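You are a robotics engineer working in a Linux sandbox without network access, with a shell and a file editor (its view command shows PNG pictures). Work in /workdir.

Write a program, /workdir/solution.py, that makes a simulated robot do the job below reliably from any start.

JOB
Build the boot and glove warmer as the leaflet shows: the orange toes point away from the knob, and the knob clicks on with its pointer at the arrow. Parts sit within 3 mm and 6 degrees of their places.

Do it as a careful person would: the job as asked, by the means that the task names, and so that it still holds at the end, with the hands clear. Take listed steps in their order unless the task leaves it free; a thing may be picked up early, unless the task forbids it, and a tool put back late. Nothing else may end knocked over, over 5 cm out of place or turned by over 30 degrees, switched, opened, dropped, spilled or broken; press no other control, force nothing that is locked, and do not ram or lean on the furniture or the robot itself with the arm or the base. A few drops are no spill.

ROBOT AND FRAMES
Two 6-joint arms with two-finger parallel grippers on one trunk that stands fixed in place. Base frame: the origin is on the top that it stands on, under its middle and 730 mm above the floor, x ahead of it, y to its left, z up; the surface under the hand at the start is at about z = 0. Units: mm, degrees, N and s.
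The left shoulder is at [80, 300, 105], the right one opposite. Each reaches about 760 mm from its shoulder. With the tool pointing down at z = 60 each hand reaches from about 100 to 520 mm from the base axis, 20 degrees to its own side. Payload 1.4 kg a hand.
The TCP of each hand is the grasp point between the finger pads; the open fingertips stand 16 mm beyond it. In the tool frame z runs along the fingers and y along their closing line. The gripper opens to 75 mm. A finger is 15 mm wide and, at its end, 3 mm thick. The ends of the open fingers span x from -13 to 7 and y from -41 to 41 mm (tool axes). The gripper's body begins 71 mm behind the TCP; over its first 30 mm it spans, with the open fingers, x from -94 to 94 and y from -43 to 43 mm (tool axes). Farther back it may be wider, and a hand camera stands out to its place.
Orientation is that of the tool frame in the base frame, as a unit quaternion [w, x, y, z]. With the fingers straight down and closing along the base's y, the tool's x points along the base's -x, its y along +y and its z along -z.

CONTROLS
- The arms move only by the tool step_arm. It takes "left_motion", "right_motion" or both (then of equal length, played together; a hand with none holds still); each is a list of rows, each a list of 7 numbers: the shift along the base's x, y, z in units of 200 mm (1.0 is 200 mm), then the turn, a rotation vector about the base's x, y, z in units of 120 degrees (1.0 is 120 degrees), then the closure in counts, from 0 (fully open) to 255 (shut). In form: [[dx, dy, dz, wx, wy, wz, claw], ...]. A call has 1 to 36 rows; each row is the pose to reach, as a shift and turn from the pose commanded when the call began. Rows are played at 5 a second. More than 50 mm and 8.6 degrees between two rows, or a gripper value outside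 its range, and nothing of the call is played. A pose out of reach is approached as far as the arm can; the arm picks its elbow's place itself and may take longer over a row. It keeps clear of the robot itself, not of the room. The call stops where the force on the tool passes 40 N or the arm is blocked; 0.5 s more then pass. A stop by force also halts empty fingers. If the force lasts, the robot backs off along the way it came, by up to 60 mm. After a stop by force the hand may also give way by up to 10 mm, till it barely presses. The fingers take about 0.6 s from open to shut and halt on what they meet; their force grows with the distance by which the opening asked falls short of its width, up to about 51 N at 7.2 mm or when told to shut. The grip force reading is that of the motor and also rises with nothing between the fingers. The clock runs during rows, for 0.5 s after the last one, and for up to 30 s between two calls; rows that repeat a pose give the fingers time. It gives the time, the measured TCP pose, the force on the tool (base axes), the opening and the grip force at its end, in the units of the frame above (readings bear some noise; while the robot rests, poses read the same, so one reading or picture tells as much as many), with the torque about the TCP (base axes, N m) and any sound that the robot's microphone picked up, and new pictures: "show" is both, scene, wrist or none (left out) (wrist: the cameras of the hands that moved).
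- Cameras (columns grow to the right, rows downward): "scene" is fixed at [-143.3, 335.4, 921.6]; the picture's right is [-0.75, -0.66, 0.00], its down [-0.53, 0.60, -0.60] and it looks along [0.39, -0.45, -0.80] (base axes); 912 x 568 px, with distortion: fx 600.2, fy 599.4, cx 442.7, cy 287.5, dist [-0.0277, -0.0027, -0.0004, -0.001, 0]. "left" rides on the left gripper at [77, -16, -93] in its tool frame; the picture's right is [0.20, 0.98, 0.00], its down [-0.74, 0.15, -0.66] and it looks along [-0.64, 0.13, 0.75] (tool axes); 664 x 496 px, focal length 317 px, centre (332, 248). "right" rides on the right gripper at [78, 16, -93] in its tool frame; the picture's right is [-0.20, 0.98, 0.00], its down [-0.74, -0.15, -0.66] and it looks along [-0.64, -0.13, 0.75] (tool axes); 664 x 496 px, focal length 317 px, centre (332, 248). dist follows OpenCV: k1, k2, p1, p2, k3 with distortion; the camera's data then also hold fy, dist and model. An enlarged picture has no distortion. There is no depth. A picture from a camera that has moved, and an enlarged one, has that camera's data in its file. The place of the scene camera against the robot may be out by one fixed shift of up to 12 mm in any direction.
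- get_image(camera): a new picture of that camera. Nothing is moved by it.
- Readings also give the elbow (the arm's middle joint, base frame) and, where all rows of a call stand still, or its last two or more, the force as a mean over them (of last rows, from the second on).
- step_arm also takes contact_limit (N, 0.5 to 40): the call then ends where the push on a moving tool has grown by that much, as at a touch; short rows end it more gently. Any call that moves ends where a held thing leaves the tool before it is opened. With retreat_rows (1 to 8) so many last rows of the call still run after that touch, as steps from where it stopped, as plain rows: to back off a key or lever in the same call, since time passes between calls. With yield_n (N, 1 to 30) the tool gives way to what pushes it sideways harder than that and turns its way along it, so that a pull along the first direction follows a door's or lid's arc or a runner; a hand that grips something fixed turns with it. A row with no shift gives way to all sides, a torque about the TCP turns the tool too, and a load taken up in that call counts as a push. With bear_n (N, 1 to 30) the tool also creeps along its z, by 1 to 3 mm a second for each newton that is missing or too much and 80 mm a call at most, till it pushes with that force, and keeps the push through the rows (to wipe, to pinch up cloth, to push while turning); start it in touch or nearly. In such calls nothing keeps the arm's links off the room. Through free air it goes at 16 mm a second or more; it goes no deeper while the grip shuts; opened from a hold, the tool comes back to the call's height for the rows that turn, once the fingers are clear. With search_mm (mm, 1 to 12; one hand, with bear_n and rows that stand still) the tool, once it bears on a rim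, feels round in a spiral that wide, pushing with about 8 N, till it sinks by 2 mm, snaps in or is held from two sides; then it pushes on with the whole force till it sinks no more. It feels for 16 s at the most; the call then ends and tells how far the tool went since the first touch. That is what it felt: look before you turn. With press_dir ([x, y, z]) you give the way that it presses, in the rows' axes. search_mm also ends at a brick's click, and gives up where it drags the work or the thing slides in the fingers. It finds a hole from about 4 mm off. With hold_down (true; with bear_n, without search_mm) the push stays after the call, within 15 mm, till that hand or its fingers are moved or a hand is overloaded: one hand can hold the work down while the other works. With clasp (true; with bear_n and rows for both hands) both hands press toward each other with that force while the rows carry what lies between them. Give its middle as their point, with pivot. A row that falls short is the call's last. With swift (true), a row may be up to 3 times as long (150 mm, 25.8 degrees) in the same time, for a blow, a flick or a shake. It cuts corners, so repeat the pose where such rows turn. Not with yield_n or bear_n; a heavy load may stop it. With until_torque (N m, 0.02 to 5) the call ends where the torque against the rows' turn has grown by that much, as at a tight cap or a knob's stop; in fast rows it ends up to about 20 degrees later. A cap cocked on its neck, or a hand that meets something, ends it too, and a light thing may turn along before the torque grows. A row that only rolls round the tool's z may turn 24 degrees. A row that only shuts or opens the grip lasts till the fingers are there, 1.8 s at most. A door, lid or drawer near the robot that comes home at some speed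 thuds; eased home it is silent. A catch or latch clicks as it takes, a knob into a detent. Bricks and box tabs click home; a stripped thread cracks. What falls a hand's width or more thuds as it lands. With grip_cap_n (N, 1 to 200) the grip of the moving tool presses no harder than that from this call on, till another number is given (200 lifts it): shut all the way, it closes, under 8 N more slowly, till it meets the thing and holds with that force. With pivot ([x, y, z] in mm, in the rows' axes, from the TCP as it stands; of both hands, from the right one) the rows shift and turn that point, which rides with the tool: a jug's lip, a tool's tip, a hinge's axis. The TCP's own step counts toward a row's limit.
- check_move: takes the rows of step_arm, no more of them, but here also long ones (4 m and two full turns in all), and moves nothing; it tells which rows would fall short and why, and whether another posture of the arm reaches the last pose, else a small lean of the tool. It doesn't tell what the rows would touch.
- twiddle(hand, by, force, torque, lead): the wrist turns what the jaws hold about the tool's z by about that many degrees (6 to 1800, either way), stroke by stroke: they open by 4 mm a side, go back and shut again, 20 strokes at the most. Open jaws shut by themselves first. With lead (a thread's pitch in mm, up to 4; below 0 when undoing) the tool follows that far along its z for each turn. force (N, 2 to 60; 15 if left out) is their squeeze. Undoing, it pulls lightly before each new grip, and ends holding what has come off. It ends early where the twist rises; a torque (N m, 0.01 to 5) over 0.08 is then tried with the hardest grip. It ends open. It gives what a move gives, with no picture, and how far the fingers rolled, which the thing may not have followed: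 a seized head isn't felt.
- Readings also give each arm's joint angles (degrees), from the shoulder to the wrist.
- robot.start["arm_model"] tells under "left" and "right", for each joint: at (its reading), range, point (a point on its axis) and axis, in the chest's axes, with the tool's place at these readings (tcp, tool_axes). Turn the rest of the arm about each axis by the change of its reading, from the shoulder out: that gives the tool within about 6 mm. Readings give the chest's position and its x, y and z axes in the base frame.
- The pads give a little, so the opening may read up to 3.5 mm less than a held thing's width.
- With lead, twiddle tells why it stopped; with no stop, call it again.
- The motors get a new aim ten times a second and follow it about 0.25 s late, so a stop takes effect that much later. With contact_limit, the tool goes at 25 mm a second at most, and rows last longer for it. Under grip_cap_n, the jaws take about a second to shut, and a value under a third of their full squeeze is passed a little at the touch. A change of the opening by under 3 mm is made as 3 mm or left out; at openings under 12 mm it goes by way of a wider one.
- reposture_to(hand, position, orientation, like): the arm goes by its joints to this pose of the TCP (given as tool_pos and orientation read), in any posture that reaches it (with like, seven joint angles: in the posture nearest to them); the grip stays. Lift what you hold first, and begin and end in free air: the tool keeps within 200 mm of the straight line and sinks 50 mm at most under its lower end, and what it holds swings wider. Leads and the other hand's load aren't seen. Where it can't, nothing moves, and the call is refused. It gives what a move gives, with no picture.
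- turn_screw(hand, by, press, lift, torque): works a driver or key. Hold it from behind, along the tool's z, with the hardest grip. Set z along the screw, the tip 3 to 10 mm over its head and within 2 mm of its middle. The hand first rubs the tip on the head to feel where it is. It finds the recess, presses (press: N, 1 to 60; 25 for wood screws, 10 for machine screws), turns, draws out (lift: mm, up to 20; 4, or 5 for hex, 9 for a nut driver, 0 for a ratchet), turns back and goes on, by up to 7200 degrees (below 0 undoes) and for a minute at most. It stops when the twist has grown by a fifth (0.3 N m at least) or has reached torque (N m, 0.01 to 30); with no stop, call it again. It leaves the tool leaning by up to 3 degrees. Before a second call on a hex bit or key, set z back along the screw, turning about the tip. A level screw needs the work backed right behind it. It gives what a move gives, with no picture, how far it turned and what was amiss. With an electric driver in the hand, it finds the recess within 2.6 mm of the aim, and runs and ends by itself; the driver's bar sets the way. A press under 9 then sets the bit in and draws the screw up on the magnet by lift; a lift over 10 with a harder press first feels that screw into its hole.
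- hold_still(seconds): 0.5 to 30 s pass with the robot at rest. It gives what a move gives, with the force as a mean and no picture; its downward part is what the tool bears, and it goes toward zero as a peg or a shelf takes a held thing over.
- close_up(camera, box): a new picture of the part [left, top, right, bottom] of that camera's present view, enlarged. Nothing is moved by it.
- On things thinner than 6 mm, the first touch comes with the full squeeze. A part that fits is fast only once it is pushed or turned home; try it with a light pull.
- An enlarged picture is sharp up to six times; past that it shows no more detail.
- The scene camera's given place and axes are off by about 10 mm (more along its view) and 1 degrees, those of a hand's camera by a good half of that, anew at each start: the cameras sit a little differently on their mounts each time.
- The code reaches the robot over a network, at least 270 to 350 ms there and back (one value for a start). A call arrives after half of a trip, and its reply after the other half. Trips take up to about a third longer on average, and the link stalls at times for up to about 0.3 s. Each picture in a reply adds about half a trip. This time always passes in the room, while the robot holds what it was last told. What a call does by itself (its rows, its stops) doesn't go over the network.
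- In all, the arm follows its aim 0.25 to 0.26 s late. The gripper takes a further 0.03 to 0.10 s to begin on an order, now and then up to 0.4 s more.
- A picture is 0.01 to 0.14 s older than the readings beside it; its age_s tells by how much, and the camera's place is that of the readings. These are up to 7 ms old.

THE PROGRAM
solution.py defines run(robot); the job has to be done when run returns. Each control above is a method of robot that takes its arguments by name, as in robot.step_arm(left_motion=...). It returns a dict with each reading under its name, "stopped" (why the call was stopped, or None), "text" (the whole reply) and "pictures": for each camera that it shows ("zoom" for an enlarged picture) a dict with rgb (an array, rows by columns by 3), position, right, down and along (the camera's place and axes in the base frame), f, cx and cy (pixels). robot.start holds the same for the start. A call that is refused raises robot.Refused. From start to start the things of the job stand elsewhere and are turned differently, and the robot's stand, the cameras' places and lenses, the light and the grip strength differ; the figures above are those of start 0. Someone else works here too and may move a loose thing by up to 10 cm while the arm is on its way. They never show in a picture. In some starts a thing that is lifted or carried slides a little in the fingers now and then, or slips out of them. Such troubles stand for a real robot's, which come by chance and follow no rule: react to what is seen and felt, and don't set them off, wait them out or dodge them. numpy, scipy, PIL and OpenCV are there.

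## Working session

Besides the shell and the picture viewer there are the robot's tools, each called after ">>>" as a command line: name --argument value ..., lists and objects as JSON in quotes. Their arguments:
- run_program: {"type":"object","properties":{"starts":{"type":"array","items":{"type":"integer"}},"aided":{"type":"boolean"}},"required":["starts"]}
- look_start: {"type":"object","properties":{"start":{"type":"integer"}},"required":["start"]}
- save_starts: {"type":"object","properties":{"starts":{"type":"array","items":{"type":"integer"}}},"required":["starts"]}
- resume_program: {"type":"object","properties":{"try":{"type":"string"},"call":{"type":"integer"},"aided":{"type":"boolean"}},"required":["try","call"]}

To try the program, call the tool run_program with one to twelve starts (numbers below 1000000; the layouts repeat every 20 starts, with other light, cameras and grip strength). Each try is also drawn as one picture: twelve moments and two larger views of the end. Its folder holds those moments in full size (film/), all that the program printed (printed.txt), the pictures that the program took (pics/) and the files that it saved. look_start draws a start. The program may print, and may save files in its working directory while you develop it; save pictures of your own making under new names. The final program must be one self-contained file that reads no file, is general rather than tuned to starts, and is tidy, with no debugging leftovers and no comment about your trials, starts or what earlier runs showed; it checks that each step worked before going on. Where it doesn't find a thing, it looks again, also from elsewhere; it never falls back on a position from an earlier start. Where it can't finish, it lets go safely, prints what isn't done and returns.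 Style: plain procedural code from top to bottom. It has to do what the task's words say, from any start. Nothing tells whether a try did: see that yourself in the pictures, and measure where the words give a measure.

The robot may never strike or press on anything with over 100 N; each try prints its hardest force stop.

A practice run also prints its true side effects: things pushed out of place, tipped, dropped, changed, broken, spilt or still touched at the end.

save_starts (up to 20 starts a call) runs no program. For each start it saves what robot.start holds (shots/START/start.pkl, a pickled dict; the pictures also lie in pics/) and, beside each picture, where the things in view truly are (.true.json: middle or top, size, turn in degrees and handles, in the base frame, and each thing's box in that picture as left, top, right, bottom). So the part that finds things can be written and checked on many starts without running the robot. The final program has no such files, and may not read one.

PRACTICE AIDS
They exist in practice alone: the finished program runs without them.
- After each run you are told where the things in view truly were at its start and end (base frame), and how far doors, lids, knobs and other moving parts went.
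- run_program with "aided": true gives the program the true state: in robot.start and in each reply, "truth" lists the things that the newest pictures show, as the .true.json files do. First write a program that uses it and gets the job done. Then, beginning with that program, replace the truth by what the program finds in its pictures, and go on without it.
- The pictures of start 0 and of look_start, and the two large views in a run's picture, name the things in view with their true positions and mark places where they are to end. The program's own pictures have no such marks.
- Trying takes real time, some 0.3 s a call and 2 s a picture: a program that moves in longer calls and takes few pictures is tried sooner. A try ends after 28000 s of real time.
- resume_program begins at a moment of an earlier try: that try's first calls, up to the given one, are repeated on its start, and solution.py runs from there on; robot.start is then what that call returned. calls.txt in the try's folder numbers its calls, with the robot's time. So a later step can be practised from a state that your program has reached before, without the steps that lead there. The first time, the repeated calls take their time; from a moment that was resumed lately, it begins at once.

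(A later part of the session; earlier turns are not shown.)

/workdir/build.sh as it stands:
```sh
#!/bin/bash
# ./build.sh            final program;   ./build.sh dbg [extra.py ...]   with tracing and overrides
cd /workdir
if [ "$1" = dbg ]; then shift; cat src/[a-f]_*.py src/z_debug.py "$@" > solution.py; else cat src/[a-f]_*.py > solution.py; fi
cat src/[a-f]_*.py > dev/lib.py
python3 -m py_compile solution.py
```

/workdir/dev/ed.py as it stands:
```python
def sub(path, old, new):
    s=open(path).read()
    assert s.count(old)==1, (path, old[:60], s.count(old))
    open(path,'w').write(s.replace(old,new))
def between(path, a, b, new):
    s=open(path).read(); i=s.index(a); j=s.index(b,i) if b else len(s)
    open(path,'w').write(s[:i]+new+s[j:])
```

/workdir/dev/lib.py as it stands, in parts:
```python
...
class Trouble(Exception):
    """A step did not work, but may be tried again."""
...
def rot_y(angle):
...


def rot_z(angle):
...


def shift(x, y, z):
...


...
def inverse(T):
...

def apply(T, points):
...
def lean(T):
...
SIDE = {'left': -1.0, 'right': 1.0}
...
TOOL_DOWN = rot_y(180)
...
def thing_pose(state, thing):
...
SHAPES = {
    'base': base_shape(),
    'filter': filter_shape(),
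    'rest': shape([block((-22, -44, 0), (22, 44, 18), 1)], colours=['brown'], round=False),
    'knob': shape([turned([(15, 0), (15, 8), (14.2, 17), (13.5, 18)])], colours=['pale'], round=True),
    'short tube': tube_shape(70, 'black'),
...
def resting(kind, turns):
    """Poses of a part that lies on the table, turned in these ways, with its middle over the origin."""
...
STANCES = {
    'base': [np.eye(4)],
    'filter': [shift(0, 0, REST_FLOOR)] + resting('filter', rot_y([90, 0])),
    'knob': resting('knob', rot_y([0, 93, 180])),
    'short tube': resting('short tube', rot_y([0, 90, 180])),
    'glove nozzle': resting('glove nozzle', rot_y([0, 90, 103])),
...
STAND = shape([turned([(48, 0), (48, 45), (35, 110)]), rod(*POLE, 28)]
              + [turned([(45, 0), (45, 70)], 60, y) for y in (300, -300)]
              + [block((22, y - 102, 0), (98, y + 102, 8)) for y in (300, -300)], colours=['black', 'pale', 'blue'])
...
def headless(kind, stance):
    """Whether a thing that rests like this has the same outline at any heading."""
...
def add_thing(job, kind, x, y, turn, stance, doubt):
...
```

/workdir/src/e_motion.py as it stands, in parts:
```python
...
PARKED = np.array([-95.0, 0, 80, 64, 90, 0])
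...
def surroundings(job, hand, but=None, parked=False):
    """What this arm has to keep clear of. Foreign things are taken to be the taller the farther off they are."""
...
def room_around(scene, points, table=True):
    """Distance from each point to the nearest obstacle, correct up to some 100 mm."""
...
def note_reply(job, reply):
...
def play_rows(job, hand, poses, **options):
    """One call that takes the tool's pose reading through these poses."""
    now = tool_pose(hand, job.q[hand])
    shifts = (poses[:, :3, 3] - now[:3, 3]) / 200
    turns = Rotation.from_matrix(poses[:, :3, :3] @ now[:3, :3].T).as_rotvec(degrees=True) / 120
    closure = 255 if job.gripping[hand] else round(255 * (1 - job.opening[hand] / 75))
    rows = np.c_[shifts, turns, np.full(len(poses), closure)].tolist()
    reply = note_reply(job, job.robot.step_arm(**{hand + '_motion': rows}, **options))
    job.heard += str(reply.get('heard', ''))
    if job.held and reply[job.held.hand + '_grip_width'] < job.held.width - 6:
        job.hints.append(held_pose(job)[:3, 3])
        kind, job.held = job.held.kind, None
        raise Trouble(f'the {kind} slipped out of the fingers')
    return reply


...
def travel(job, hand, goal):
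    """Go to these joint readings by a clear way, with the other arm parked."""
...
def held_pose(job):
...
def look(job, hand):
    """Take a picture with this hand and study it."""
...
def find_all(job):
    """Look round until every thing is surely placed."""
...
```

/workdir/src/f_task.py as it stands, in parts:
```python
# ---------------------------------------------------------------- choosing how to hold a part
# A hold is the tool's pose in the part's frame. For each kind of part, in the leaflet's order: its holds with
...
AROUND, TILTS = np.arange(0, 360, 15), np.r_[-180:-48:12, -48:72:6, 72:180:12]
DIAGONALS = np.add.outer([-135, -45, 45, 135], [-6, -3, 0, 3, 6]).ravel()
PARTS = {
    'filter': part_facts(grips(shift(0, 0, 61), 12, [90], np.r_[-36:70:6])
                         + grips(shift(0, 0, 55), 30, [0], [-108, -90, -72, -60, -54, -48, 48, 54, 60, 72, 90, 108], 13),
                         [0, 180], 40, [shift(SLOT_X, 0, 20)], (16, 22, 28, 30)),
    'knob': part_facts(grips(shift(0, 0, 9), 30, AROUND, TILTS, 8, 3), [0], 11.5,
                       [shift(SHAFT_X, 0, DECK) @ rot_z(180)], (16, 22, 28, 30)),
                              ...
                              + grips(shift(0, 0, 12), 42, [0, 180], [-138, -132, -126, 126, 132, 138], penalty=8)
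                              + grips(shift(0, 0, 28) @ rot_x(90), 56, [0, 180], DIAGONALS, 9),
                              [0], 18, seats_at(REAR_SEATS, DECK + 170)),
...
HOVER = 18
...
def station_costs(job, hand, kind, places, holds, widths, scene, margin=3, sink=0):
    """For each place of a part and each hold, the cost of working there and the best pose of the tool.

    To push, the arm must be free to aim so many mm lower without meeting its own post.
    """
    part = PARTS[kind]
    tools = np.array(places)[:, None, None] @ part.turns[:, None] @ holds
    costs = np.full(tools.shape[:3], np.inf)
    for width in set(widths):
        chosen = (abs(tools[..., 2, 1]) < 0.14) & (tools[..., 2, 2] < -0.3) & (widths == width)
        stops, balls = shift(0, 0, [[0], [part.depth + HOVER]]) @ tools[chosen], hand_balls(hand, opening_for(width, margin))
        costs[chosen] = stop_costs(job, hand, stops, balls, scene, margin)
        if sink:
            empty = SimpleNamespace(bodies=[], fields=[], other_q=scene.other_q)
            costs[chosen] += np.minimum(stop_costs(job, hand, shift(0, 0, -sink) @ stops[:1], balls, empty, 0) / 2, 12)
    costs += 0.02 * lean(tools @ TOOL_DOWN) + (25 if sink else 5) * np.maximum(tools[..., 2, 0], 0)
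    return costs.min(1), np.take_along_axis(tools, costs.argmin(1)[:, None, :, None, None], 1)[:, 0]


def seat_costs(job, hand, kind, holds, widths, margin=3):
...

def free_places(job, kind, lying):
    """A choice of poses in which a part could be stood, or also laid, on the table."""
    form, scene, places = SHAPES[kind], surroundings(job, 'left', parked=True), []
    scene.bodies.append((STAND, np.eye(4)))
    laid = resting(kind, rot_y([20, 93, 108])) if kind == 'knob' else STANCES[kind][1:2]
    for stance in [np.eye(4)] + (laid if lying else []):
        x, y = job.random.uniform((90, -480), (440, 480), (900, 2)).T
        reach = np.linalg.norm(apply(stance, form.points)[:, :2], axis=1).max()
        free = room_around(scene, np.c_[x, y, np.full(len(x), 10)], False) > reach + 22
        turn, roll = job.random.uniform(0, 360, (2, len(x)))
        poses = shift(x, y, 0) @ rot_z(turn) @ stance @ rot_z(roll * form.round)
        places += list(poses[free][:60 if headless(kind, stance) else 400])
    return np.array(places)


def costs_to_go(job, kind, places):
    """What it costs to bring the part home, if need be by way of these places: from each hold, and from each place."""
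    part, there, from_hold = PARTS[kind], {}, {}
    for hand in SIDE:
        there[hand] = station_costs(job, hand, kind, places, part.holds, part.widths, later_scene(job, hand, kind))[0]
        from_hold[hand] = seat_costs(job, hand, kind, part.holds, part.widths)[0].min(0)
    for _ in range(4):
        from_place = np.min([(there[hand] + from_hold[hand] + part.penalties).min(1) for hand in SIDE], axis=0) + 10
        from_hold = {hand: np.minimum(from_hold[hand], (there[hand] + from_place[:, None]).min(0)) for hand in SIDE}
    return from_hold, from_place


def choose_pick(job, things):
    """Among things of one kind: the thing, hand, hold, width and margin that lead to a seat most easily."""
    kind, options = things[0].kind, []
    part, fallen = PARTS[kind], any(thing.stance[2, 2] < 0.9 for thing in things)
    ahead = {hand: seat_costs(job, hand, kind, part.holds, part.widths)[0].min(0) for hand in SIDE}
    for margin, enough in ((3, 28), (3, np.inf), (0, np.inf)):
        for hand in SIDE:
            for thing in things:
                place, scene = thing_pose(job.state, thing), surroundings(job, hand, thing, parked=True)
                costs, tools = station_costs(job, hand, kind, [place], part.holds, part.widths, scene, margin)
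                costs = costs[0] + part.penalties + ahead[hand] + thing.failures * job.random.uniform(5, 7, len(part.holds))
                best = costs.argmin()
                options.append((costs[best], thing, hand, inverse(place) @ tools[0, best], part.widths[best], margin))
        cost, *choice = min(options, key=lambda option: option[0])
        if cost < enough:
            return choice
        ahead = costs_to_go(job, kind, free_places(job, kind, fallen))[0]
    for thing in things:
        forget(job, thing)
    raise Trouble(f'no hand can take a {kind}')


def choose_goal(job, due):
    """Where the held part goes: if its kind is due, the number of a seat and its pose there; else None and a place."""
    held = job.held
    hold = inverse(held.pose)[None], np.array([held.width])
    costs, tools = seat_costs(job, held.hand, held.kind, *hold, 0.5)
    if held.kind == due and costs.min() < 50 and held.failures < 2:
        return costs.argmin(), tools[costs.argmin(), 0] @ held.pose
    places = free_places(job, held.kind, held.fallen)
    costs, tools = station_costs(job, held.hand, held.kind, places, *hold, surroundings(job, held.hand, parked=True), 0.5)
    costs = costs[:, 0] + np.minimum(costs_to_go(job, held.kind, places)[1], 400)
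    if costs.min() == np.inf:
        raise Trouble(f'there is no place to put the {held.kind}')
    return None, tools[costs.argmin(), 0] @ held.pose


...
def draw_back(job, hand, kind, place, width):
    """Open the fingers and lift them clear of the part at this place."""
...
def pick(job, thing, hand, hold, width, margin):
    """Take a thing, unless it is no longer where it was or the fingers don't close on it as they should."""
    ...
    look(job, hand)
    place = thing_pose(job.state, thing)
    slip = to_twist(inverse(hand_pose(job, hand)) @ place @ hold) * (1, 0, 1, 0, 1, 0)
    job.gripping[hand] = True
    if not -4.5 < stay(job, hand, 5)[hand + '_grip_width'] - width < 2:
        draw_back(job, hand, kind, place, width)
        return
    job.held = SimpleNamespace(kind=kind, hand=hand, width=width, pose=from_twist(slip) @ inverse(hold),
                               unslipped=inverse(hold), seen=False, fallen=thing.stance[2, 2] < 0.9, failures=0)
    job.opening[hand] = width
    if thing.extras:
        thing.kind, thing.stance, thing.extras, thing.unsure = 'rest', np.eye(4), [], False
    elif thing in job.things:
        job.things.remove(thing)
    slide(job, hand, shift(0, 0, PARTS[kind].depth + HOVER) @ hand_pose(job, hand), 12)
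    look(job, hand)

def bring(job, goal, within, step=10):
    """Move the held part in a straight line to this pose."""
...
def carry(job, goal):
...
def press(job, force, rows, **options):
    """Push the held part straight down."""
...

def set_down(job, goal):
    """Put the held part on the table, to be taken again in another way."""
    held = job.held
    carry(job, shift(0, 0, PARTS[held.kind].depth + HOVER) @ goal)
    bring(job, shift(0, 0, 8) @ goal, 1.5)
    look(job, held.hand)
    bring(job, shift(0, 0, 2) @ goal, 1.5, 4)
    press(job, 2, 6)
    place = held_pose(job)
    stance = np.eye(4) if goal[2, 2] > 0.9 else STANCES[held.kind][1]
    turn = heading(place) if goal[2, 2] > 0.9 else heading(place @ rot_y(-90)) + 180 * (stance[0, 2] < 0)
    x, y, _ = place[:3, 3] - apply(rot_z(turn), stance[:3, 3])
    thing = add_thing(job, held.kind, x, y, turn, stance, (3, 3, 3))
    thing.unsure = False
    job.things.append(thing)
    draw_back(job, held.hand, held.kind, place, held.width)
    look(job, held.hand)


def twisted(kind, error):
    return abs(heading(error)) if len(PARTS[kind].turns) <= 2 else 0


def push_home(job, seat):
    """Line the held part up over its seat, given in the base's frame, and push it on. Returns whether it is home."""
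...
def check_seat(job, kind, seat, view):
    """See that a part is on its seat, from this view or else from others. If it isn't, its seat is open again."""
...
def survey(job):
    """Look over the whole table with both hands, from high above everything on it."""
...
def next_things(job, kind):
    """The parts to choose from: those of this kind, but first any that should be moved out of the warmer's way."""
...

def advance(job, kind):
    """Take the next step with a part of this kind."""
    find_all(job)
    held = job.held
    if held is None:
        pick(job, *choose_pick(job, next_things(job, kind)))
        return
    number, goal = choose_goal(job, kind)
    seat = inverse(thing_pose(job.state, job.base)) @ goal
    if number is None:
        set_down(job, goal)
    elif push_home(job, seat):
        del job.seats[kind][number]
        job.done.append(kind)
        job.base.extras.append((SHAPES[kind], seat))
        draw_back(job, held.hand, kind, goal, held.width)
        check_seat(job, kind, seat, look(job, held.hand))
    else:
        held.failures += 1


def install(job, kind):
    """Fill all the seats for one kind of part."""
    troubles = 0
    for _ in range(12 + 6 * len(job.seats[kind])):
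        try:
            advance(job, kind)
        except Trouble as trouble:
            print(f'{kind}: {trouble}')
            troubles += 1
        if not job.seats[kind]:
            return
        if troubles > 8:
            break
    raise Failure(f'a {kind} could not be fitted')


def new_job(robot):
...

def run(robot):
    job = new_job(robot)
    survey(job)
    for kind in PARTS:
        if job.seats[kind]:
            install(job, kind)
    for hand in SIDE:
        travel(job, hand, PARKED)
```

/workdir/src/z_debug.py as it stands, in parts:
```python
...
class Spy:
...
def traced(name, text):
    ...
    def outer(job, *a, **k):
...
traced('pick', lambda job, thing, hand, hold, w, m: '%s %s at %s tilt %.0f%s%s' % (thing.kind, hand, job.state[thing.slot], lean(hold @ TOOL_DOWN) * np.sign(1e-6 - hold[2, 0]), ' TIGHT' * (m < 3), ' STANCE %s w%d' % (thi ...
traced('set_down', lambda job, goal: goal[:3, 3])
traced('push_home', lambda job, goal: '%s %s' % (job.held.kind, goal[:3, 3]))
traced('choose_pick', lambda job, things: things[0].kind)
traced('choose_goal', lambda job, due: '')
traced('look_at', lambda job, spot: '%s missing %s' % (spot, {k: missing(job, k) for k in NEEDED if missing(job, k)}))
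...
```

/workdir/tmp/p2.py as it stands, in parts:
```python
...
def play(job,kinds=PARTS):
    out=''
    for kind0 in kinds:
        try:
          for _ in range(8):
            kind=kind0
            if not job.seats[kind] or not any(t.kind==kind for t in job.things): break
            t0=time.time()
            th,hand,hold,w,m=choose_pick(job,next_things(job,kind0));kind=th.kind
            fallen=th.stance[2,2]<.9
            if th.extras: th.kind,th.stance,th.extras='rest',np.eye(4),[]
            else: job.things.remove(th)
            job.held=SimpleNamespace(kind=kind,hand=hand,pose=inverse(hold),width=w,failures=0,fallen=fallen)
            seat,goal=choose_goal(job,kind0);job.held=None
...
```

```bash
cd /workdir && cat > tmp/e1.py <<'EOF'
import sys;sys.path.insert(0,'dev')
from ed import *
F='src/f_task.py'
between(F,'def free_places(','def costs_to_go(','''def free_places(job, kind, stances):
    """A choice of poses in which a part could be stood on the table or, from a fallen stance, be laid there.

    With each pose comes the spot where the part then rests: its x, y, heading and stance.
    """
    form, scene, places, spots = SHAPES[kind], surroundings(job, 'left', parked=True), [], []
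    scene.bodies.append((STAND, np.eye(4)))
    laid = [stance for stance in stances if stance[2, 2] < 0.9]
    if laid:
        laid += resting(kind, rot_y([20, 108])) if kind == 'knob' else STANCES[kind][1:2]
    for stance in [np.eye(4)] + laid:
        x, y, turn, roll = job.random.uniform((90, -480, 0, 0), (440, 480, 360, 360 * form.round), (900, 4)).T
        radius = np.linalg.norm(apply(stance, form.points)[:, :2], axis=1).max()
        free = np.flatnonzero(room_around(scene, np.c_[x, y, np.full(len(x), 10)], False) > radius + 22)
        settled = min(STANCES[kind], key=lambda other: abs(other - stance).sum())
        for k in free[:60 if headless(kind, stance) else 400]:
            places.append(shift(x[k], y[k], 0) @ rot_z(turn[k]) @ stance @ rot_z(roll[k]))
            spots.append((x[k], y[k], turn[k], settled))
    return np.array(places), spots


''')
sub(F,"""    part, fallen = PARTS[kind], any(thing.stance[2, 2] < 0.9 for thing in things)
""","""    part = PARTS[kind]
""")
sub(F,"""free_places(job, kind, fallen))[0]""","""free_places(job, kind, [thing.stance for thing in things])[0])[0]""")
between(F,'def choose_goal(','# ------','''def choose_seat(job):
    """The number of the seat that the held part gets to best, and its pose there; or None if it has to be held anew."""
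    held = job.held
    costs, tools = seat_costs(job, held.hand, held.kind, inverse(held.pose)[None], np.array([held.width]), 0.5)
    return (costs.argmin(), tools[costs.argmin(), 0] @ held.pose) if costs.min() < 50 and held.failures < 2 else None


def choose_place(job):
    """The pose on the table from which the held part is best taken again, and the spot where it will rest."""
    held, scene = job.held, surroundings(job, job.held.hand, parked=True)
    places, spots = free_places(job, held.kind, [held.stance])
    costs, tools = station_costs(job, held.hand, held.kind, places, inverse(held.pose)[None], np.array([held.width]), scene, 0.5)
    costs = costs[:, 0] + np.minimum(costs_to_go(job, held.kind, places)[1], 400)
    if costs.min() == np.inf:
        raise Trouble(f'there is no place to put the {held.kind}')
    return tools[costs.argmin(), 0] @ held.pose, spots[costs.argmin()]


''')
sub(F,"seen=False, fallen=thing.stance[2, 2] < 0.9, failures=0)","seen=False, stance=thing.stance, failures=0)")
between(F,'def set_down(','def twisted(','''def set_down(job, goal, spot):
    """Put the held part on the table."""
    held = job.held
    carry(job, shift(0, 0, PARTS[held.kind].depth + HOVER) @ goal)
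    bring(job, shift(0, 0, 8) @ goal, 1.5)
    look(job, held.hand)
    bring(job, shift(0, 0, 2) @ goal, 1.5, 4)
    press(job, 2, 6)
    thing = add_thing(job, held.kind, *spot, (3, 3, 3))
    thing.unsure = False
    job.things.append(thing)
    draw_back(job, held.hand, held.kind, goal, held.width)
    look(job, held.hand)


''')
between(F,'def advance(','def install(','''def fit_on_seat(job, number, goal):
    """Put the held part on the seat with this number, where it has this pose, and let go of it."""
    held, seat = job.held, inverse(thing_pose(job.state, job.base)) @ goal
    if not push_home(job, seat):
        held.failures += 1
        return
    del job.seats[held.kind][number]
    job.done.append(held.kind)
    job.base.extras.append((SHAPES[held.kind], seat))
    draw_back(job, held.hand, held.kind, goal, held.width)
    check_seat(job, held.kind, seat, look(job, held.hand))


def advance(job, kind):
    """Take the next step with a part of this kind."""
    find_all(job)
    if job.held is None:
        pick(job, *choose_pick(job, next_things(job, kind)))
    elif job.held.kind == kind and (seat := choose_seat(job)):
        fit_on_seat(job, *seat)
    else:
        set_down(job, *choose_place(job))


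''')
between(F,'def run(robot):',None,'''def let_go(job):
    """Put down the held part: on a free place if the arm gets there, else on whatever is under it."""
    try:
        set_down(job, *choose_place(job))
    except Trouble:
        if job.held:
            for _ in range(4):
                press(job, 2, 25)
            draw_back(job, job.held.hand, job.held.kind, held_pose(job), job.held.width)


def clear_hands(job):
    """Leave both hands empty and away from the warmer."""
    for _ in range(3):
        try:
            if job.held:
                let_go(job)
            for hand in SIDE:
                travel(job, hand, PARKED)
            return
        except Trouble as trouble:
            print(f'Clearing the hands: {trouble}')


def run(robot):
    job = new_job(robot)
    try:
        survey(job)
        for kind in PARTS:
            install(job, kind)
    except (Failure, Trouble, np.linalg.LinAlgError) as reason:
        print(f'Stopped: {reason}')
    clear_hands(job)
    unfitted = [f'{len(seats)} x {kind}' for kind, seats in job.seats.items() if seats]
    print('Not fitted: ' + ', '.join(unfitted) if unfitted else 'The warmer is built.')
''')
sub(F,"""    for _ in range(12 + 6 * len(job.seats[kind])):
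        try:
            advance(job, kind)
        except Trouble as trouble:
            print(f'{kind}: {trouble}')
            troubles += 1
        if not job.seats[kind]:
            return
        if troubles > 8:
            break
""","""    for _ in range(18 + 6 * len(job.seats[kind])):
        if not job.seats[kind]:
            return
        try:
            advance(job, kind)
        except Trouble as trouble:
            print(f'{kind}: {trouble}')
            troubles += 1
        if troubles > 8:
            break
""")
sub('src/e_motion.py',"""    reply = note_reply(job, job.robot.step_arm(**{hand + '_motion': rows}, **options))
""","""    try:
        reply = note_reply(job, job.robot.step_arm(**{hand + '_motion': rows}, **options))
    except job.robot.Refused as refusal:
        raise Trouble(f'a move of the {hand} arm was refused: {refusal}') from refusal
""")
sub('src/z_debug.py',"traced('set_down', lambda job, goal: goal[:3, 3])","traced('set_down', lambda job, goal, spot: goal[:3, 3])")
sub('src/z_debug.py',"traced('choose_goal', lambda job, due: '')","traced('choose_seat', lambda job: '')\ntraced('choose_place', lambda job: '')")
between('tmp/p2.py',"            job.held=SimpleNamespace","        except Trouble","""            job.held=SimpleNamespace(kind=kind,hand=hand,pose=inverse(hold),width=w,failures=0,stance=th.stance)
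            seat=choose_seat(job) if kind==kind0 else None
            if seat is None: goal,spot=choose_place(job)
            job.held=None
            out+=' %s%s%.0f'%(kind[0],hand[0].upper(),lean(hold@TOOL_DOWN)*np.sign(1e-6-hold[2,0]))+'!'*(m<3)+'x'*int(kind[0]=='b' and hold[0,3]>10)+('w%d'%w if w not in (12,30,42) else '')+('(%.0fs)'%(time.time()-t0) if time.time()-t0>4 else '')
            if seat is None:
                out+='>' if goal[2,2]>.9 else '_>'
                t=add_thing(job,kind,*spot,(1,1,1));t.unsure=False;job.things.append(t)
                if np.linalg.norm(apply(thing_pose(job.state,t),SHAPES[kind].middle)-apply(goal,SHAPES[kind].middle))>5: out+='BADPOSE'
            else:
                job.base.extras.append((SHAPES[kind],job.seats[kind].pop(seat[0])))
""")
EOF
python3 tmp/e1.py && ./build.sh dbg && (OMP_NUM_THREADS=1 timeout 570 python3 tmp/p6.py 4 'boot nozzle' knob 2>&1 | cut -c1-210)
```

```text
boot nozzle st1 seed100 L15 [275.  430.2 226.5] base [255. 200.]: bL96x(10s)_> bR-36x(10s)> bL42 ok 20s
boot nozzle st1 seed101 L6 [332.1 -29.3 106. ] base [ 255. -200.]: bR-84x(9s)_> bR-42(9s)> bR42 ok 18s
boot nozzle st1 seed102 L3 [ -26.1 -135.8  194.3] base [ 205. -350.]: bL-36x(7s)> bR48 ok 8s
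boot nozzle st1 seed103 L11 [  50.5 -150.7  252.5] base [ 205. -350.]: bL-42(9s)> bR48 ok 9s
boot nozzle st2 seed200 L0 [136.3  11.1  14.8] base [ 255. -200.]: bL-138(6s)_> bL138(5s)_> bR-42(7s)> bR48 ok 18s
boot nozzle st2 seed201 L5 [397.7 174.5  32.5] base [255.   0.]: bL180(9s)_> bL138(8s)_> bR-30x(10s)> bL48 ok 27s
boot nozzle st2 seed202 L3 [ 149.2 -174.2   76.5] base [ 205. -350.]: bL-138(6s)_> bR138(5s)_> bL54x(7s)> bR42 ok 18s
boot nozzle st2 seed203 L6 [350.2  18.3 114.1] base [ 255. -200.]: bL-138(7s)_> bL138(8s)_> bR-42(9s)> bR48 ok 24s
boot nozzle st3 seed300 L0 [ 123.1 -110.5  326.2] base [ 255. -200.]: bR-48(6s)_> bR54 ok 6s
boot nozzle st3 seed301 L4 [ 306.3 -160.9  318.4] base [255.  50.]: bR54 ok 0s
boot nozzle st3 seed302 L15 [112.2 513.7 273.2] base [255. 200.]: bL-48(10s)_> bL54 ok 10s
boot nozzle st3 seed303 L4 [ 305.4 -128.3  109. ] base [255.  50.]: bR72 ok 0s
boot nozzle st4 seed400 L15 [173.  589.3 354.3] base [255. 200.]: bL90w56(7s)_> bR-42(10s)> bL48 ok 17s
boot nozzle st4 seed401 L13 [406.6 -34.2 171.8] base [ 255. -100.]: !!no hand can take a boot nozzle []!! FAIL 9s
boot nozzle st4 seed402 L14 [411.1 375.8 132.1] base [255. 100.]: bL90w56(6s)_> bR-36x(10s)> bL48 ok 16s
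boot nozzle st4 seed403 L13 [ 426.3 -152.2  167.5] base [ 255. -100.]: !!no hand can take a boot nozzle []!! FAIL 9s
boot nozzle st5 seed500 L13 [401.5 -41.1 200.5] base [ 255. -100.]: !!no hand can take a boot nozzle []!! FAIL 9s
boot nozzle st5 seed501 L17 [354.4 275.8 103.6] base [255. 100.]: bL90w56(6s)_> bL-42(10s)> bL42 ok 16s
boot nozzle st5 seed502 L4 [ 343.  -128.7  179.3] base [255.  50.]: bL90!w56(9s)_> bL90w56(7s)_> bL-42(10s)> bL54 ok 26s
boot nozzle st5 seed503 L5 [436.2 103.3 357.5] base [255.   0.]: !!no hand can take a boot nozzle []!! FAIL 10s
knob st1 seed100 L15 [337.   31.2 359.2] base [255. 200.]: kL84(10s)_> kL-72(9s)_> kL-48(10s)_> kR108(9s)_> kR96(10s)_> kL-48(10s)> kL0 ok 58s
knob st1 seed101 L6 [ 228.3 -494.8  140.5] base [ 255. -200.]: kR-84(8s)_> kR-42(8s)> kR0 ok 16s
knob st1 seed102 L3 [ 284.2 -536.1  246.6] base [ 205. -350.]: !!no hand can take a knob []!! FAIL 13s
knob st1 seed103 L11 [ 243.6 -629.5  308.7] base [ 205. -350.]: kR108(9s)_> kR120(8s)_> kL108(8s)_> kL96(8s)_> kL66(8s)> kR0 ok 43s
knob st2 seed200 L0 [ 394.6 -512.5   15.9] base [ 255. -200.]: kR156(10s)_> kR132(8s)_> kL-72(8s)_> kL108(8s)_> kR-60(8s)_> kL-72(9s)_> kL66(8s)_> kL60(9s)> FAIL 68s
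knob st2 seed201 L5 [ 193.6 -174.4  246.3] base [255.   0.]: kL-168(10s)_> kL156(10s)_> kL96(8s)_> kL66(8s)> kR6 ok 36s
knob st2 seed202 L3 [ 193.  -547.6  108.2] base [ 205. -350.]: kR-168(9s)_> kL-132(9s)_> kL66(8s)_> kL66(8s)> kL0(4s)> kR0 ok 39s
knob st2 seed203 L6 [ 155.8 -349.5  321.7] base [ 255. -200.]: kR168(9s)_> kL-132(9s)_> kR-132(9s)_> kL156(9s)_> kL-144!(15s)_> kR156(10s)_> kR132(7s)_> kL66(7s)> FAIL 75s
```

```bash
cd /workdir && cat > tmp/e1.py <<'EOF'
import sys;sys.path.insert(0,'dev')
from ed import *
F='src/f_task.py'
sub(F,"56, [0, 180], DIAGONALS, 9)","56, [0, 180], np.r_[-180:180:6], 9)")
sub(F,"DIAGONALS = np.add.outer([-135, -45, 45, 135], [-6, -3, 0, 3, 6]).ravel()\n","")
sub(F,"rot_y([20, 108])","rot_y([20, 93, 108])")
sub(F,"free[:60 if headless(kind, stance) else 400]","free[:60 if form.round and stance[2, 2] == 1 else 400]")
EOF
python3 tmp/e1.py && ./build.sh dbg && (OMP_NUM_THREADS=1 nohup python3 tmp/p6.py 4 'boot nozzle' knob > tmp/p6.out 2>&1 &) ; sleep 420; cut -c1-200 tmp/p6.out | tail -n +9
```

```text
boot nozzle st3 seed300 L0 [ 123.1 -110.5  326.2] base [ 255. -200.]: bR-48(7s)_> bR54 ok 7s
boot nozzle st3 seed301 L4 [ 306.3 -160.9  318.4] base [255.  50.]: bR54 ok 0s
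boot nozzle st3 seed302 L15 [112.2 513.7 273.2] base [255. 200.]: bL-48(11s)_> bL54 ok 11s
boot nozzle st3 seed303 L4 [ 305.4 -128.3  109. ] base [255.  50.]: bR72 ok 0s
boot nozzle st4 seed400 L15 [173.  589.3 354.3] base [255. 200.]: bL90w56(9s)_> bR-36x(12s)> bL48 ok 21s
boot nozzle st4 seed401 L13 [406.6 -34.2 171.8] base [ 255. -100.]: !!no hand can take a boot nozzle []!! FAIL 11s
boot nozzle st4 seed402 L14 [411.1 375.8 132.1] base [255. 100.]: bL90w56(9s)_> bR-36x(12s)> bL48 ok 21s
boot nozzle st4 seed403 L13 [ 426.3 -152.2  167.5] base [ 255. -100.]: !!no hand can take a boot nozzle []!! FAIL 11s
boot nozzle st5 seed500 L13 [401.5 -41.1 200.5] base [ 255. -100.]: bL90!w56(12s)_> bL90w56(7s)_> bL-42(10s)> bR54 ok 29s
boot nozzle st5 seed501 L17 [354.4 275.8 103.6] base [255. 100.]: bL90w56(8s)_> bL-42(13s)> bL42 ok 21s
boot nozzle st5 seed502 L4 [ 343.  -128.7  179.3] base [255.  50.]: bR90w56(8s)_> bR90w56(9s)_> bR-36x(12s)> bL54 ok 30s
boot nozzle st5 seed503 L5 [436.2 103.3 357.5] base [255.   0.]: bL90w56(9s)_> bL90w56(9s)_> bL-42(12s)> bR48 ok 30s
knob st1 seed100 L15 [337.   31.2 359.2] base [255. 200.]: kL84(15s)_> kR66(15s)> kL12 ok 31s
knob st1 seed101 L6 [ 228.3 -494.8  140.5] base [ 255. -200.]: kR-72(12s)_> kR-48(12s)> kR0 ok 25s
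knob st1 seed102 L3 [ 284.2 -536.1  246.6] base [ 205. -350.]: !!no hand can take a knob []!! FAIL 21s
knob st1 seed103 L11 [ 243.6 -629.5  308.7] base [ 205. -350.]: kR96(14s)_> kR66(13s)> kR0 ok 27s
knob st2 seed200 L0 [ 394.6 -512.5   15.9] base [ 255. -200.]: kR-132(25s)_> kL-132(23s)_> kL-132(22s)_> kL-48(13s)> kR12 ok 83s
knob st2 seed201 L5 [ 193.6 -174.4  246.3] base [255.   0.]: kL-168(30s)_> kL-132(29s)_> kL-84(15s)_> kL66(15s)> kL0 ok 90s
knob st2 seed202 L3 [ 193.  -547.6  108.2] base [ 205. -350.]: kR-168(25s)_> kL-132(23s)_> kL-96(13s)_> kL66(13s)> kR0 ok 74s
```

```bash
cd /workdir && pgrep -af p6.py; tail -n 2 tmp/p6.out | cut -c1-200; ./build.sh dbg && tail -n 5 solution.py && ls runs | tail -n 5 && df -h /workdir | tail -1
```

```text
knob st2 seed202 L3 [ 193.  -547.6  108.2] base [ 205. -350.]: kR-168(25s)_> kL-132(23s)_> kL-96(13s)_> kL66(13s)> kR0 ok 74s
knob st2 seed203 L6 [ 155.8 -349.5  321.7] base [ 255. -200.]: kR168(21s)_> kR180(20s)_> kR-132(21s)_> kL-144(23s)_> kR-48(12s)> kR0 ok 97s
        _run(robot)
    except Exception:
        say(traceback.format_exc())
        print(traceback.format_exc().strip().split('\n')[-1])
    say('done', len(DBG.job.done), 'calls', DBG.n, 'looks', DBG.looks, 'real %.0f s' % (time.time() - t0), 'cpu %.0f' % time.process_time(), loud=True)
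013_start57
013_start58
013_start59
013_start67
013_start68
/dev/vda        252G  8.0G   74G  10% /
```

>>> run_program --starts '[60,61,62,63,69,70,72,73]' --aided true

```text
start 60: the program ran to its end; ended at 790 s after 419 calls; force stops 0; side effects: none; picture: runs/014_start60/film.png
truly, at the start (base frame, mm): short tube middle [159.0, 9.0, 44.0], turned 46.0 degrees; short tube middle [425.0, -105.0, 44.0], turned -100.0 degrees; short tube middle [232.0, -528.0, 44.0], turned -67.0 degrees; short tube middle [267.0, -423.0, 44.0], turned -81.0 degrees; long tube middle [149.0, 214.0, 59.0], turned -169.0 degrees; boot nozzle middle [40.0, 112.0, 28.0], turned -9.0 degrees; glove nozzle middle [228.0, 117.0, 32.0], turned -14.0 degrees; long tube middle [472.0, -568.0, 59.0], turned 45.0 degrees; boot nozzle middle [146.0, -458.0, 28.0], turned -113.0 degrees; glove nozzle middle [415.0, -452.0, 32.0], turned -16.0 degrees; air filter middle [312.0, 27.0, 36.0], turned 5.0 degrees; timer knob middle [385.0, -527.0, 9.0], turned -1.0 degrees; work glove box middle [400.0, 395.0, 40.0], turned -92.0 degrees; snow boot box middle [400.0, -795.0, 60.0], turned -88.0 degrees; filter rest middle [312.0, 27.0, 9.0], turned 5.0 degrees; flower pot middle [680.0, 420.0, 60.0], turned -90.0 degrees
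truly, at the end (base frame, mm): short tube middle [297.0, -255.0, 104.0], turned -14.0 degrees; short tube middle [220.0, -297.0, 104.0], turned -114.0 degrees; short tube middle [219.0, -103.0, 104.0], turned 24.0 degrees; short tube middle [297.0, -145.0, 104.0], turned -20.0 degrees; long tube middle [298.0, -255.0, 189.0], turned 147.0 degrees; boot nozzle middle [313.0, -255.0, 258.0], turned -90.0 degrees; glove nozzle middle [220.0, -297.0, 162.0], turned -102.0 degrees; long tube middle [298.0, -145.0, 189.0], turned 105.0 degrees; boot nozzle middle [313.0, -145.0, 258.0], turned -90.0 degrees; glove nozzle middle [219.0, -102.0, 162.0], turned 59.0 degrees; timer knob middle [209.0, -200.0, 69.0], turned -90.0 degrees
The warmer is built.
done 12 calls 419 looks 125 real 1509 s cpu 64

start 61: the program ran to its end; ended at 720 s after 401 calls; force stops 0; side effects: none; picture: runs/014_start61/film.png
truly, at the start (base frame, mm): short tube middle [390.0, 13.0, 44.0], turned 14.0 degrees; short tube middle [419.0, -163.0, 44.0], turned -103.0 degrees; short tube middle [459.0, -415.0, 44.0], turned 51.0 degrees; short tube middle [361.0, -311.0, 44.0], turned 15.0 degrees; long tube middle [282.0, 190.0, 59.0], turned -126.0 degrees; boot nozzle middle [451.0, 161.0, 28.0], turned -128.0 degrees; glove nozzle middle [130.0, 47.0, 32.0], turned 7.0 degrees; long tube middle [195.0, -308.0, 59.0], turned 138.0 degrees; boot nozzle middle [328.0, -470.0, 28.0], turned -29.0 degrees; glove nozzle middle [81.0, -77.0, 32.0], turned -53.0 degrees; air filter middle [254.0, 78.0, 36.0], turned 3.0 degrees; timer knob middle [266.0, -325.0, 9.0], turned 132.0 degrees; work glove box middle [400.0, 495.0, 40.0], turned -92.0 degrees; warmer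 base middle [255.0, -100.0, 39.0], turned -90.0 degrees; leaflet middle [617.0, -109.0, 133.0], turned -89.0 degrees; flower pot middle [680.0, 520.0, 60.0], turned -90.0 degrees
truly, at the end (base frame, mm): short tube middle [219.0, -198.0, 104.0], turned -1.0 degrees; short tube middle [297.0, -45.0, 104.0], turned -149.0 degrees; short tube middle [219.0, -3.0, 104.0], turned 126.0 degrees; short tube middle [297.0, -155.0, 104.0], turned 45.0 degrees; long tube middle [298.0, -45.0, 189.0], turned -141.0 degrees; boot nozzle middle [313.0, -45.0, 258.0], turned -89.0 degrees; glove nozzle middle [219.0, -198.0, 162.0], turned -20.0 degrees; long tube middle [297.0, -155.0, 189.0], turned -147.0 degrees; boot nozzle middle [312.0, -155.0, 258.0], turned -90.0 degrees; snow boot box middle [400.0, -695.0, 60.0], turned -88.0 degrees
The warmer is built.
done 12 calls 401 looks 116 real 1373 s cpu 67

start 62: the program ran to its end; ended at 1239 s after 563 calls; force stops 0; side effects: none; picture: runs/014_start62/film.png
truly, at the start (base frame, mm): short tube middle [404.0, 294.0, 44.0], turned 81.0 degrees; short tube middle [217.0, 679.0, 44.0], turned -66.0 degrees; short tube middle [411.0, -25.0, 44.0], turned -18.0 degrees; short tube middle [149.0, 16.0, 44.0], turned 116.0 degrees; long tube middle [403.0, 390.0, 59.0], turned 35.0 degrees; glove nozzle middle [137.0, 764.0, 32.0], turned 75.0 degrees; long tube middle [294.0, 54.0, 59.0], turned 125.0 degrees; boot nozzle middle [313.0, -113.0, 28.0], turned 89.0 degrees; glove nozzle middle [399.0, 142.0, 32.0], turned 47.0 degrees; air filter middle [82.0, 436.0, 36.0], turned 11.0 degrees; timer knob middle [175.0, 99.0, 9.0], turned 175.0 degrees; warmer base middle [255.0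, 300.0, 39.0], turned -90.0 degrees; leaflet middle [587.0, 265.0, 133.0], turned -81.0 degrees; snow boot box middle [401.0, -295.0, 60.0], turned -88.0 degrees; filter rest middle [82.0, 436.0, 9.0], turned 11.0 degrees
truly, at the end (base frame, mm): short tube middle [220.0, 397.0, 104.0], turned -128.0 degrees; short tube middle [298.0, 245.0, 104.0], turned -156.0 degrees; short tube middle [219.0, 203.0, 104.0], turned 29.0 degrees; short tube middle [298.0, 355.0, 104.0], turned -154.0 degrees; long tube middle [298.0, 355.0, 189.0], turned 80.0 degrees; boot nozzle middle [313.0, 246.0, 258.0], turned -83.0 degrees; glove nozzle middle [219.0, 202.0, 162.0], turned -31.0 degrees; long tube middle [298.0, 244.0, 189.0], turned 154.0 degrees; boot nozzle middle [313.0, -113.0, 28.0], turned 89.0 degrees; glove nozzle middle [220.0, 398.0, 162.0], turned 78.0 degrees; air filter middle [252.0, 299.0, 51.0], turned 90.0 degrees; timer knob middle [209.0, 300.0, 69.0], turned -91.0 degrees; filter rest middle [82.0, 436.0, 9.0], turned 11.0 degrees
boot nozzle: the boot nozzle is not on its seat
Stopped: not found: boot nozzle
Not fitted: 2 x boot nozzle
done 10 calls 563 looks 149 real 1858 s cpu 72

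start 63: the program ran to its end; ended at 664 s after 228 calls; force stops 0; side effects: none; picture: runs/014_start63/film.png
truly, at the start (base frame, mm): short tube middle [350.0, -448.0, 44.0], turned -160.0 degrees; short tube middle [342.0, -280.0, 44.0], turned -111.0 degrees; short tube middle [340.0, -535.0, 44.0], turned 26.0 degrees; short tube middle [119.0, -566.0, 44.0], turned 6.0 degrees; long tube middle [367.0, -127.0, 59.0], turned -10.0 degrees; boot nozzle middle [35.0, -106.0, 28.0], turned -148.0 degrees; glove nozzle middle [93.0, -22.0, 32.0], turned 91.0 degrees; long tube middle [191.0, -708.0, 59.0], turned -167.0 degrees; boot nozzle middle [103.0, -759.0, 28.0], turned -2.0 degrees; glove nozzle middle [242.0, -554.0, 32.0], turned -132.0 degrees; air filter middle [275.0, -151.0, 36.0], turned -1.0 degrees; timer knob middle [281.0, -669.0, 9.0], turned 72.0 degrees; work glove box middle [350.0, 245.0, 40.0], turned -92.0 degrees; leaflet middle [545.0, -276.0, 133.0], turned -91.0 degrees; warmer base middle [205.0, -350.0, 39.0], turned -90.0 degrees; filter rest middle [275.0, -151.0, 9.0], turned -1.0 degrees
truly, at the end (base frame, mm): short tube middle [350.0, -448.0, 44.0], turned -160.0 degrees; short tube middle [342.0, -280.0, 44.0], turned -111.0 degrees; short tube middle [340.0, -535.0, 44.0], turned 26.0 degrees; short tube middle [119.0, -566.0, 44.0], turned 6.0 degrees; long tube middle [367.0, -127.0, 59.0], turned -10.0 degrees; boot nozzle middle [35.0, -106.0, 28.0], turned -148.0 degrees; glove nozzle middle [93.0, -22.0, 32.0], turned 91.0 degrees; long tube middle [191.0, -708.0, 59.0], turned -167.0 degrees; boot nozzle middle [103.0, -759.0, 28.0], turned -2.0 degrees; glove nozzle middle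 [242.0, -554.0, 32.0], turned -132.0 degrees; air filter middle [275.0, -151.0, 36.0], turned -1.0 degrees; timer knob middle [281.0, -669.0, 9.0], turned 72.0 degrees; warmer base middle [205.0, -350.0, 39.0], turned -90.0 degrees
filter: the left arm has no clear way
Stopped: not found: boot nozzle
Not fitted: 1 x filter, 1 x knob, 4 x short tube, 2 x glove nozzle, 2 x long tube, 2 x boot nozzle
done 0 calls 228 looks 71 real 856 s cpu 76

start 69: the program ran to its end; ended at 1039 s after 492 calls; force stops 0; side effects: none; picture: runs/014_start69/film.png
truly, at the start (base frame, mm): short tube middle [294.0, 239.0, 44.0], turned -127.0 degrees; short tube middle [319.0, 350.0, 44.0], turned 145.0 degrees; short tube middle [152.0, -318.0, 44.0], turned 53.0 degrees; short tube middle [95.0, -80.0, 44.0], turned -131.0 degrees; long tube middle [428.0, -36.0, 59.0], turned -179.0 degrees; boot nozzle middle [10.0, 180.0, 28.0], turned 68.0 degrees; glove nozzle middle [396.0, 84.0, 32.0], turned -164.0 degrees; long tube middle [142.0, -445.0, 59.0], turned 135.0 degrees; boot nozzle middle [260.0, -474.0, 28.0], turned 82.0 degrees; glove nozzle middle [354.0, -526.0, 32.0], turned 106.0 degrees; air filter middle [229.0, 89.0, 36.0], turned -35.0 degrees; timer knob middle [369.0, -432.0, 9.0], turned 42.0 degrees; work glove box middle [400.0, 495.0, 40.0], turned -92.0 degrees; warmer base middle [255.0, -100.0, 39.0], turned -90.0 degrees; filter rest middle [229.0, 89.0, 9.0], turned -35.0 degrees; leaflet middle [578.0, 25.0, 133.0], turned -88.0 degrees
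truly, at the end (base frame, mm): short tube middle [219.0, -4.0, 104.0], turned -170.0 degrees; short tube middle [219.0, -197.0, 104.0], turned 12.0 degrees; short tube middle [297.0, -45.0, 104.0], turned -132.0 degrees; short tube middle [297.0, -155.0, 104.0], turned -176.0 degrees; long tube middle [298.0, -155.0, 189.0], turned -149.0 degrees; boot nozzle middle [10.0, 180.0, 28.0], turned 68.0 degrees; glove nozzle middle [219.0, -4.0, 162.0], turned 166.0 degrees; long tube middle [298.0, -45.0, 189.0], turned -180.0 degrees; boot nozzle middle [313.0, -155.0, 258.0], turned -90.0 degrees; glove nozzle middle [220.0, -198.0, 162.0], turned -134.0 degrees; air filter middle [251.0, -101.0, 51.0], turned -90.0 degrees; timer knob middle [209.0, -100.0, 69.0], turned -90.0 degrees; snow boot box middle [400.0, -695.0, 60.0], turned -88.0 degrees
filter: the right arm was held up on its way
boot nozzle: the right arm was held up on its way
boot nozzle: the left arm was held up on its way
boot nozzle: no hand can take a boot nozzle
boot nozzle: no hand can take a boot nozzle
boot nozzle: no hand can take a boot nozzle
boot nozzle: no hand can take a boot nozzle
boot nozzle: no hand can take a boot nozzle
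boot nozzle: the left arm was held up on its way
boot nozzle: the right arm was held up on its way
Stopped: a boot nozzle could not be fitted
Not fitted: 1 x boot nozzle
done 11 calls 492 looks 122 real 1781 s cpu 102

start 70: the program ran to its end; ended at 718 s after 378 calls; force stops 0; side effects: none; picture: runs/014_start70/film.png
truly, at the start (base frame, mm): short tube middle [400.0, 58.0, 44.0], turned 134.0 degrees; short tube middle [386.0, 409.0, 44.0], turned 121.0 degrees; short tube middle [199.0, -28.0, 44.0], turned 46.0 degrees; short tube middle [116.0, 90.0, 44.0], turned 145.0 degrees; long tube middle [131.0, 544.0, 59.0], turned -71.0 degrees; boot nozzle middle [325.0, 598.0, 28.0], turned -103.0 degrees; glove nozzle middle [259.0, 528.0, 32.0], turned 166.0 degrees; long tube middle [300.0, -190.0, 59.0], turned -103.0 degrees; boot nozzle middle [159.0, -207.0, 28.0], turned -105.0 degrees; glove nozzle middle [466.0, -38.0, 32.0], turned -172.0 degrees; air filter middle [224.0, 392.0, 36.0], turned -33.0 degrees; timer knob middle [355.0, -55.0, 9.0], turned 152.0 degrees; snow boot box middle [402.0, -401.0, 60.0], turned -87.0 degrees; warmer base middle [255.0, 200.0, 39.0], turned -90.0 degrees; filter rest middle [224.0, 392.0, 9.0], turned -33.0 degrees; leaflet middle [631.0, 258.0, 133.0], turned -81.0 degrees
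truly, at the end (base frame, mm): short tube middle [219.0, 103.0, 104.0], turned 88.0 degrees; short tube middle [297.0, 255.0, 104.0], turned 91.0 degrees; short tube middle [297.0, 145.0, 104.0], turned 91.0 degrees; short tube middle [219.0, 297.0, 104.0], turned -125.0 degrees; long tube middle [298.0, 145.0, 189.0], turned -176.0 degrees; boot nozzle middle [314.0, 256.0, 258.0], turned -87.0 degrees; glove nozzle middle [220.0, 298.0, 162.0], turned 106.0 degrees; long tube middle [298.0, 256.0, 189.0], turned -59.0 degrees; boot nozzle middle [313.0, 146.0, 258.0], turned -89.0 degrees; glove nozzle middle [219.0, 104.0, 162.0], turned -122.0 degrees; air filter middle [251.0, 200.0, 51.0], turned -90.0 degrees; timer knob middle [209.0, 200.0, 69.0], turned -92.0 degrees; filter rest middle [223.0, 392.0, 9.0], turned -33.0 degrees; work glove box middle [400.0, 795.0, 40.0], turned -92.0 degrees
The warmer is built.
done 12 calls 378 looks 112 real 1440 s cpu 60

start 72: the program ran to its end; ended at 834 s after 434 calls; force stops 0; side effects: none; picture: runs/014_start72/film.png
truly, at the start (base frame, mm): short tube middle [261.0, 126.0, 44.0], turned 31.0 degrees; short tube middle [156.0, 64.0, 44.0], turned -172.0 degrees; short tube middle [385.0, -581.0, 44.0], turned -166.0 degrees; short tube middle [287.0, -526.0, 44.0], turned 110.0 degrees; long tube middle [276.0, 5.0, 59.0], turned -142.0 degrees; boot nozzle middle [393.0, -110.0, 28.0], turned 77.0 degrees; glove nozzle middle [53.0, 151.0, 32.0], turned 88.0 degrees; long tube middle [433.0, -281.0, 59.0], turned -13.0 degrees; boot nozzle middle [51.0, -461.0, 28.0], turned 72.0 degrees; glove nozzle middle [172.0, -459.0, 32.0], turned -48.0 degrees; air filter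 middle [99.0, -75.0, 36.0], turned 5.0 degrees; timer knob middle [136.0, -375.0, 9.0], turned 156.0 degrees; work glove box middle [400.0, 395.0, 40.0], turned -92.0 degrees; leaflet middle [590.0, -329.0, 133.0], turned -85.0 degrees; warmer base middle [255.0, -200.0, 39.0], turned -90.0 degrees; flower pot middle [680.0, 420.0, 60.0], turned -90.0 degrees
truly, at the end (base frame, mm): short tube middle [297.0, -145.0, 104.0], turned 2.0 degrees; short tube middle [220.0, -103.0, 104.0], turned 173.0 degrees; short tube middle [219.0, -297.0, 104.0], turned -121.0 degrees; short tube middle [297.0, -255.0, 104.0], turned 170.0 degrees; long tube middle [298.0, -145.0, 189.0], turned -142.0 degrees; boot nozzle middle [313.0, -255.0, 258.0], turned -90.0 degrees; glove nozzle middle [220.0, -297.0, 162.0], turned -31.0 degrees; long tube middle [298.0, -255.0, 189.0], turned -30.0 degrees; boot nozzle middle [312.0, -145.0, 258.0], turned -90.0 degrees; glove nozzle middle [220.0, -103.0, 162.0], turned 72.0 degrees; air filter middle [252.0, -201.0, 51.0], turned 90.0 degrees; timer knob middle [209.0, -200.0, 69.0], turned -90.0 degrees; snow boot box middle [400.0, -795.0, 60.0], turned -88.0 degrees
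filter: the right arm was held up on its way
knob: the right arm was held up on its way
The warmer is built.
done 12 calls 434 looks 127 real 1552 s cpu 87

start 73: the program ran to its end; ended at 828 s after 418 calls; force stops 0; side effects: none; picture: runs/014_start73/film.png
truly, at the start (base frame, mm): short tube middle [328.0, 334.0, 44.0], turned -33.0 degrees; short tube middle [93.0, 45.0, 44.0], turned 63.0 degrees; short tube middle [430.0, -175.0, 44.0], turned -43.0 degrees; short tube middle [277.0, -285.0, 44.0], turned 133.0 degrees; long tube middle [434.0, 141.0, 59.0], turned -21.0 degrees; boot nozzle middle [404.0, -42.0, 28.0], turned -137.0 degrees; glove nozzle middle [126.0, 131.0, 32.0], turned 1.0 degrees; long tube middle [180.0, -454.0, 59.0], turned -24.0 degrees; boot nozzle middle [311.0, -463.0, 28.0], turned 48.0 degrees; glove nozzle middle [380.0, -283.0, 32.0], turned -99.0 degrees; air filter middle [245.0, 82.0, 36.0], turned -17.0 degrees; timer knob middle [229.0, -383.0, 9.0], turned -21.0 degrees; work glove box middle [400.0, 495.0, 40.0], turned -92.0 degrees; warmer base middle [255.0, -100.0, 39.0], turned -90.0 degrees; leaflet middle [588.0, -101.0, 133.0], turned -88.0 degrees; filter rest middle [245.0, 82.0, 9.0], turned -17.0 degrees
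truly, at the end (base frame, mm): short tube middle [206.0, -188.0, 104.0], turned -167.0 degrees; short tube middle [283.0, -146.0, 104.0], turned 18.0 degrees; short tube middle [282.0, -36.0, 104.0], turned -134.0 degrees; short tube middle [203.0, 6.0, 104.0], turned -122.0 degrees; long tube middle [282.0, -36.0, 189.0], turned -50.0 degrees; boot nozzle middle [299.0, -146.0, 258.0], turned -90.0 degrees; glove nozzle middle [204.0, 6.0, 162.0], turned -29.0 degrees; long tube middle [284.0, -146.0, 189.0], turned 81.0 degrees; boot nozzle middle [297.0, -36.0, 258.0], turned -89.0 degrees; glove nozzle middle [206.0, -188.0, 162.0], turned -69.0 degrees; air filter middle [236.0, -92.0, 51.0], turned 91.0 degrees; timer knob middle [194.0, -92.0, 69.0], turned -89.0 degrees; snow boot box middle [400.0, -695.0, 60.0], turned -88.0 degrees; work glove box middle [400.0, 495.0, 40.0], turned -92.0 degrees
The warmer is built.
done 12 calls 418 looks 124 real 1585 s cpu 67
```

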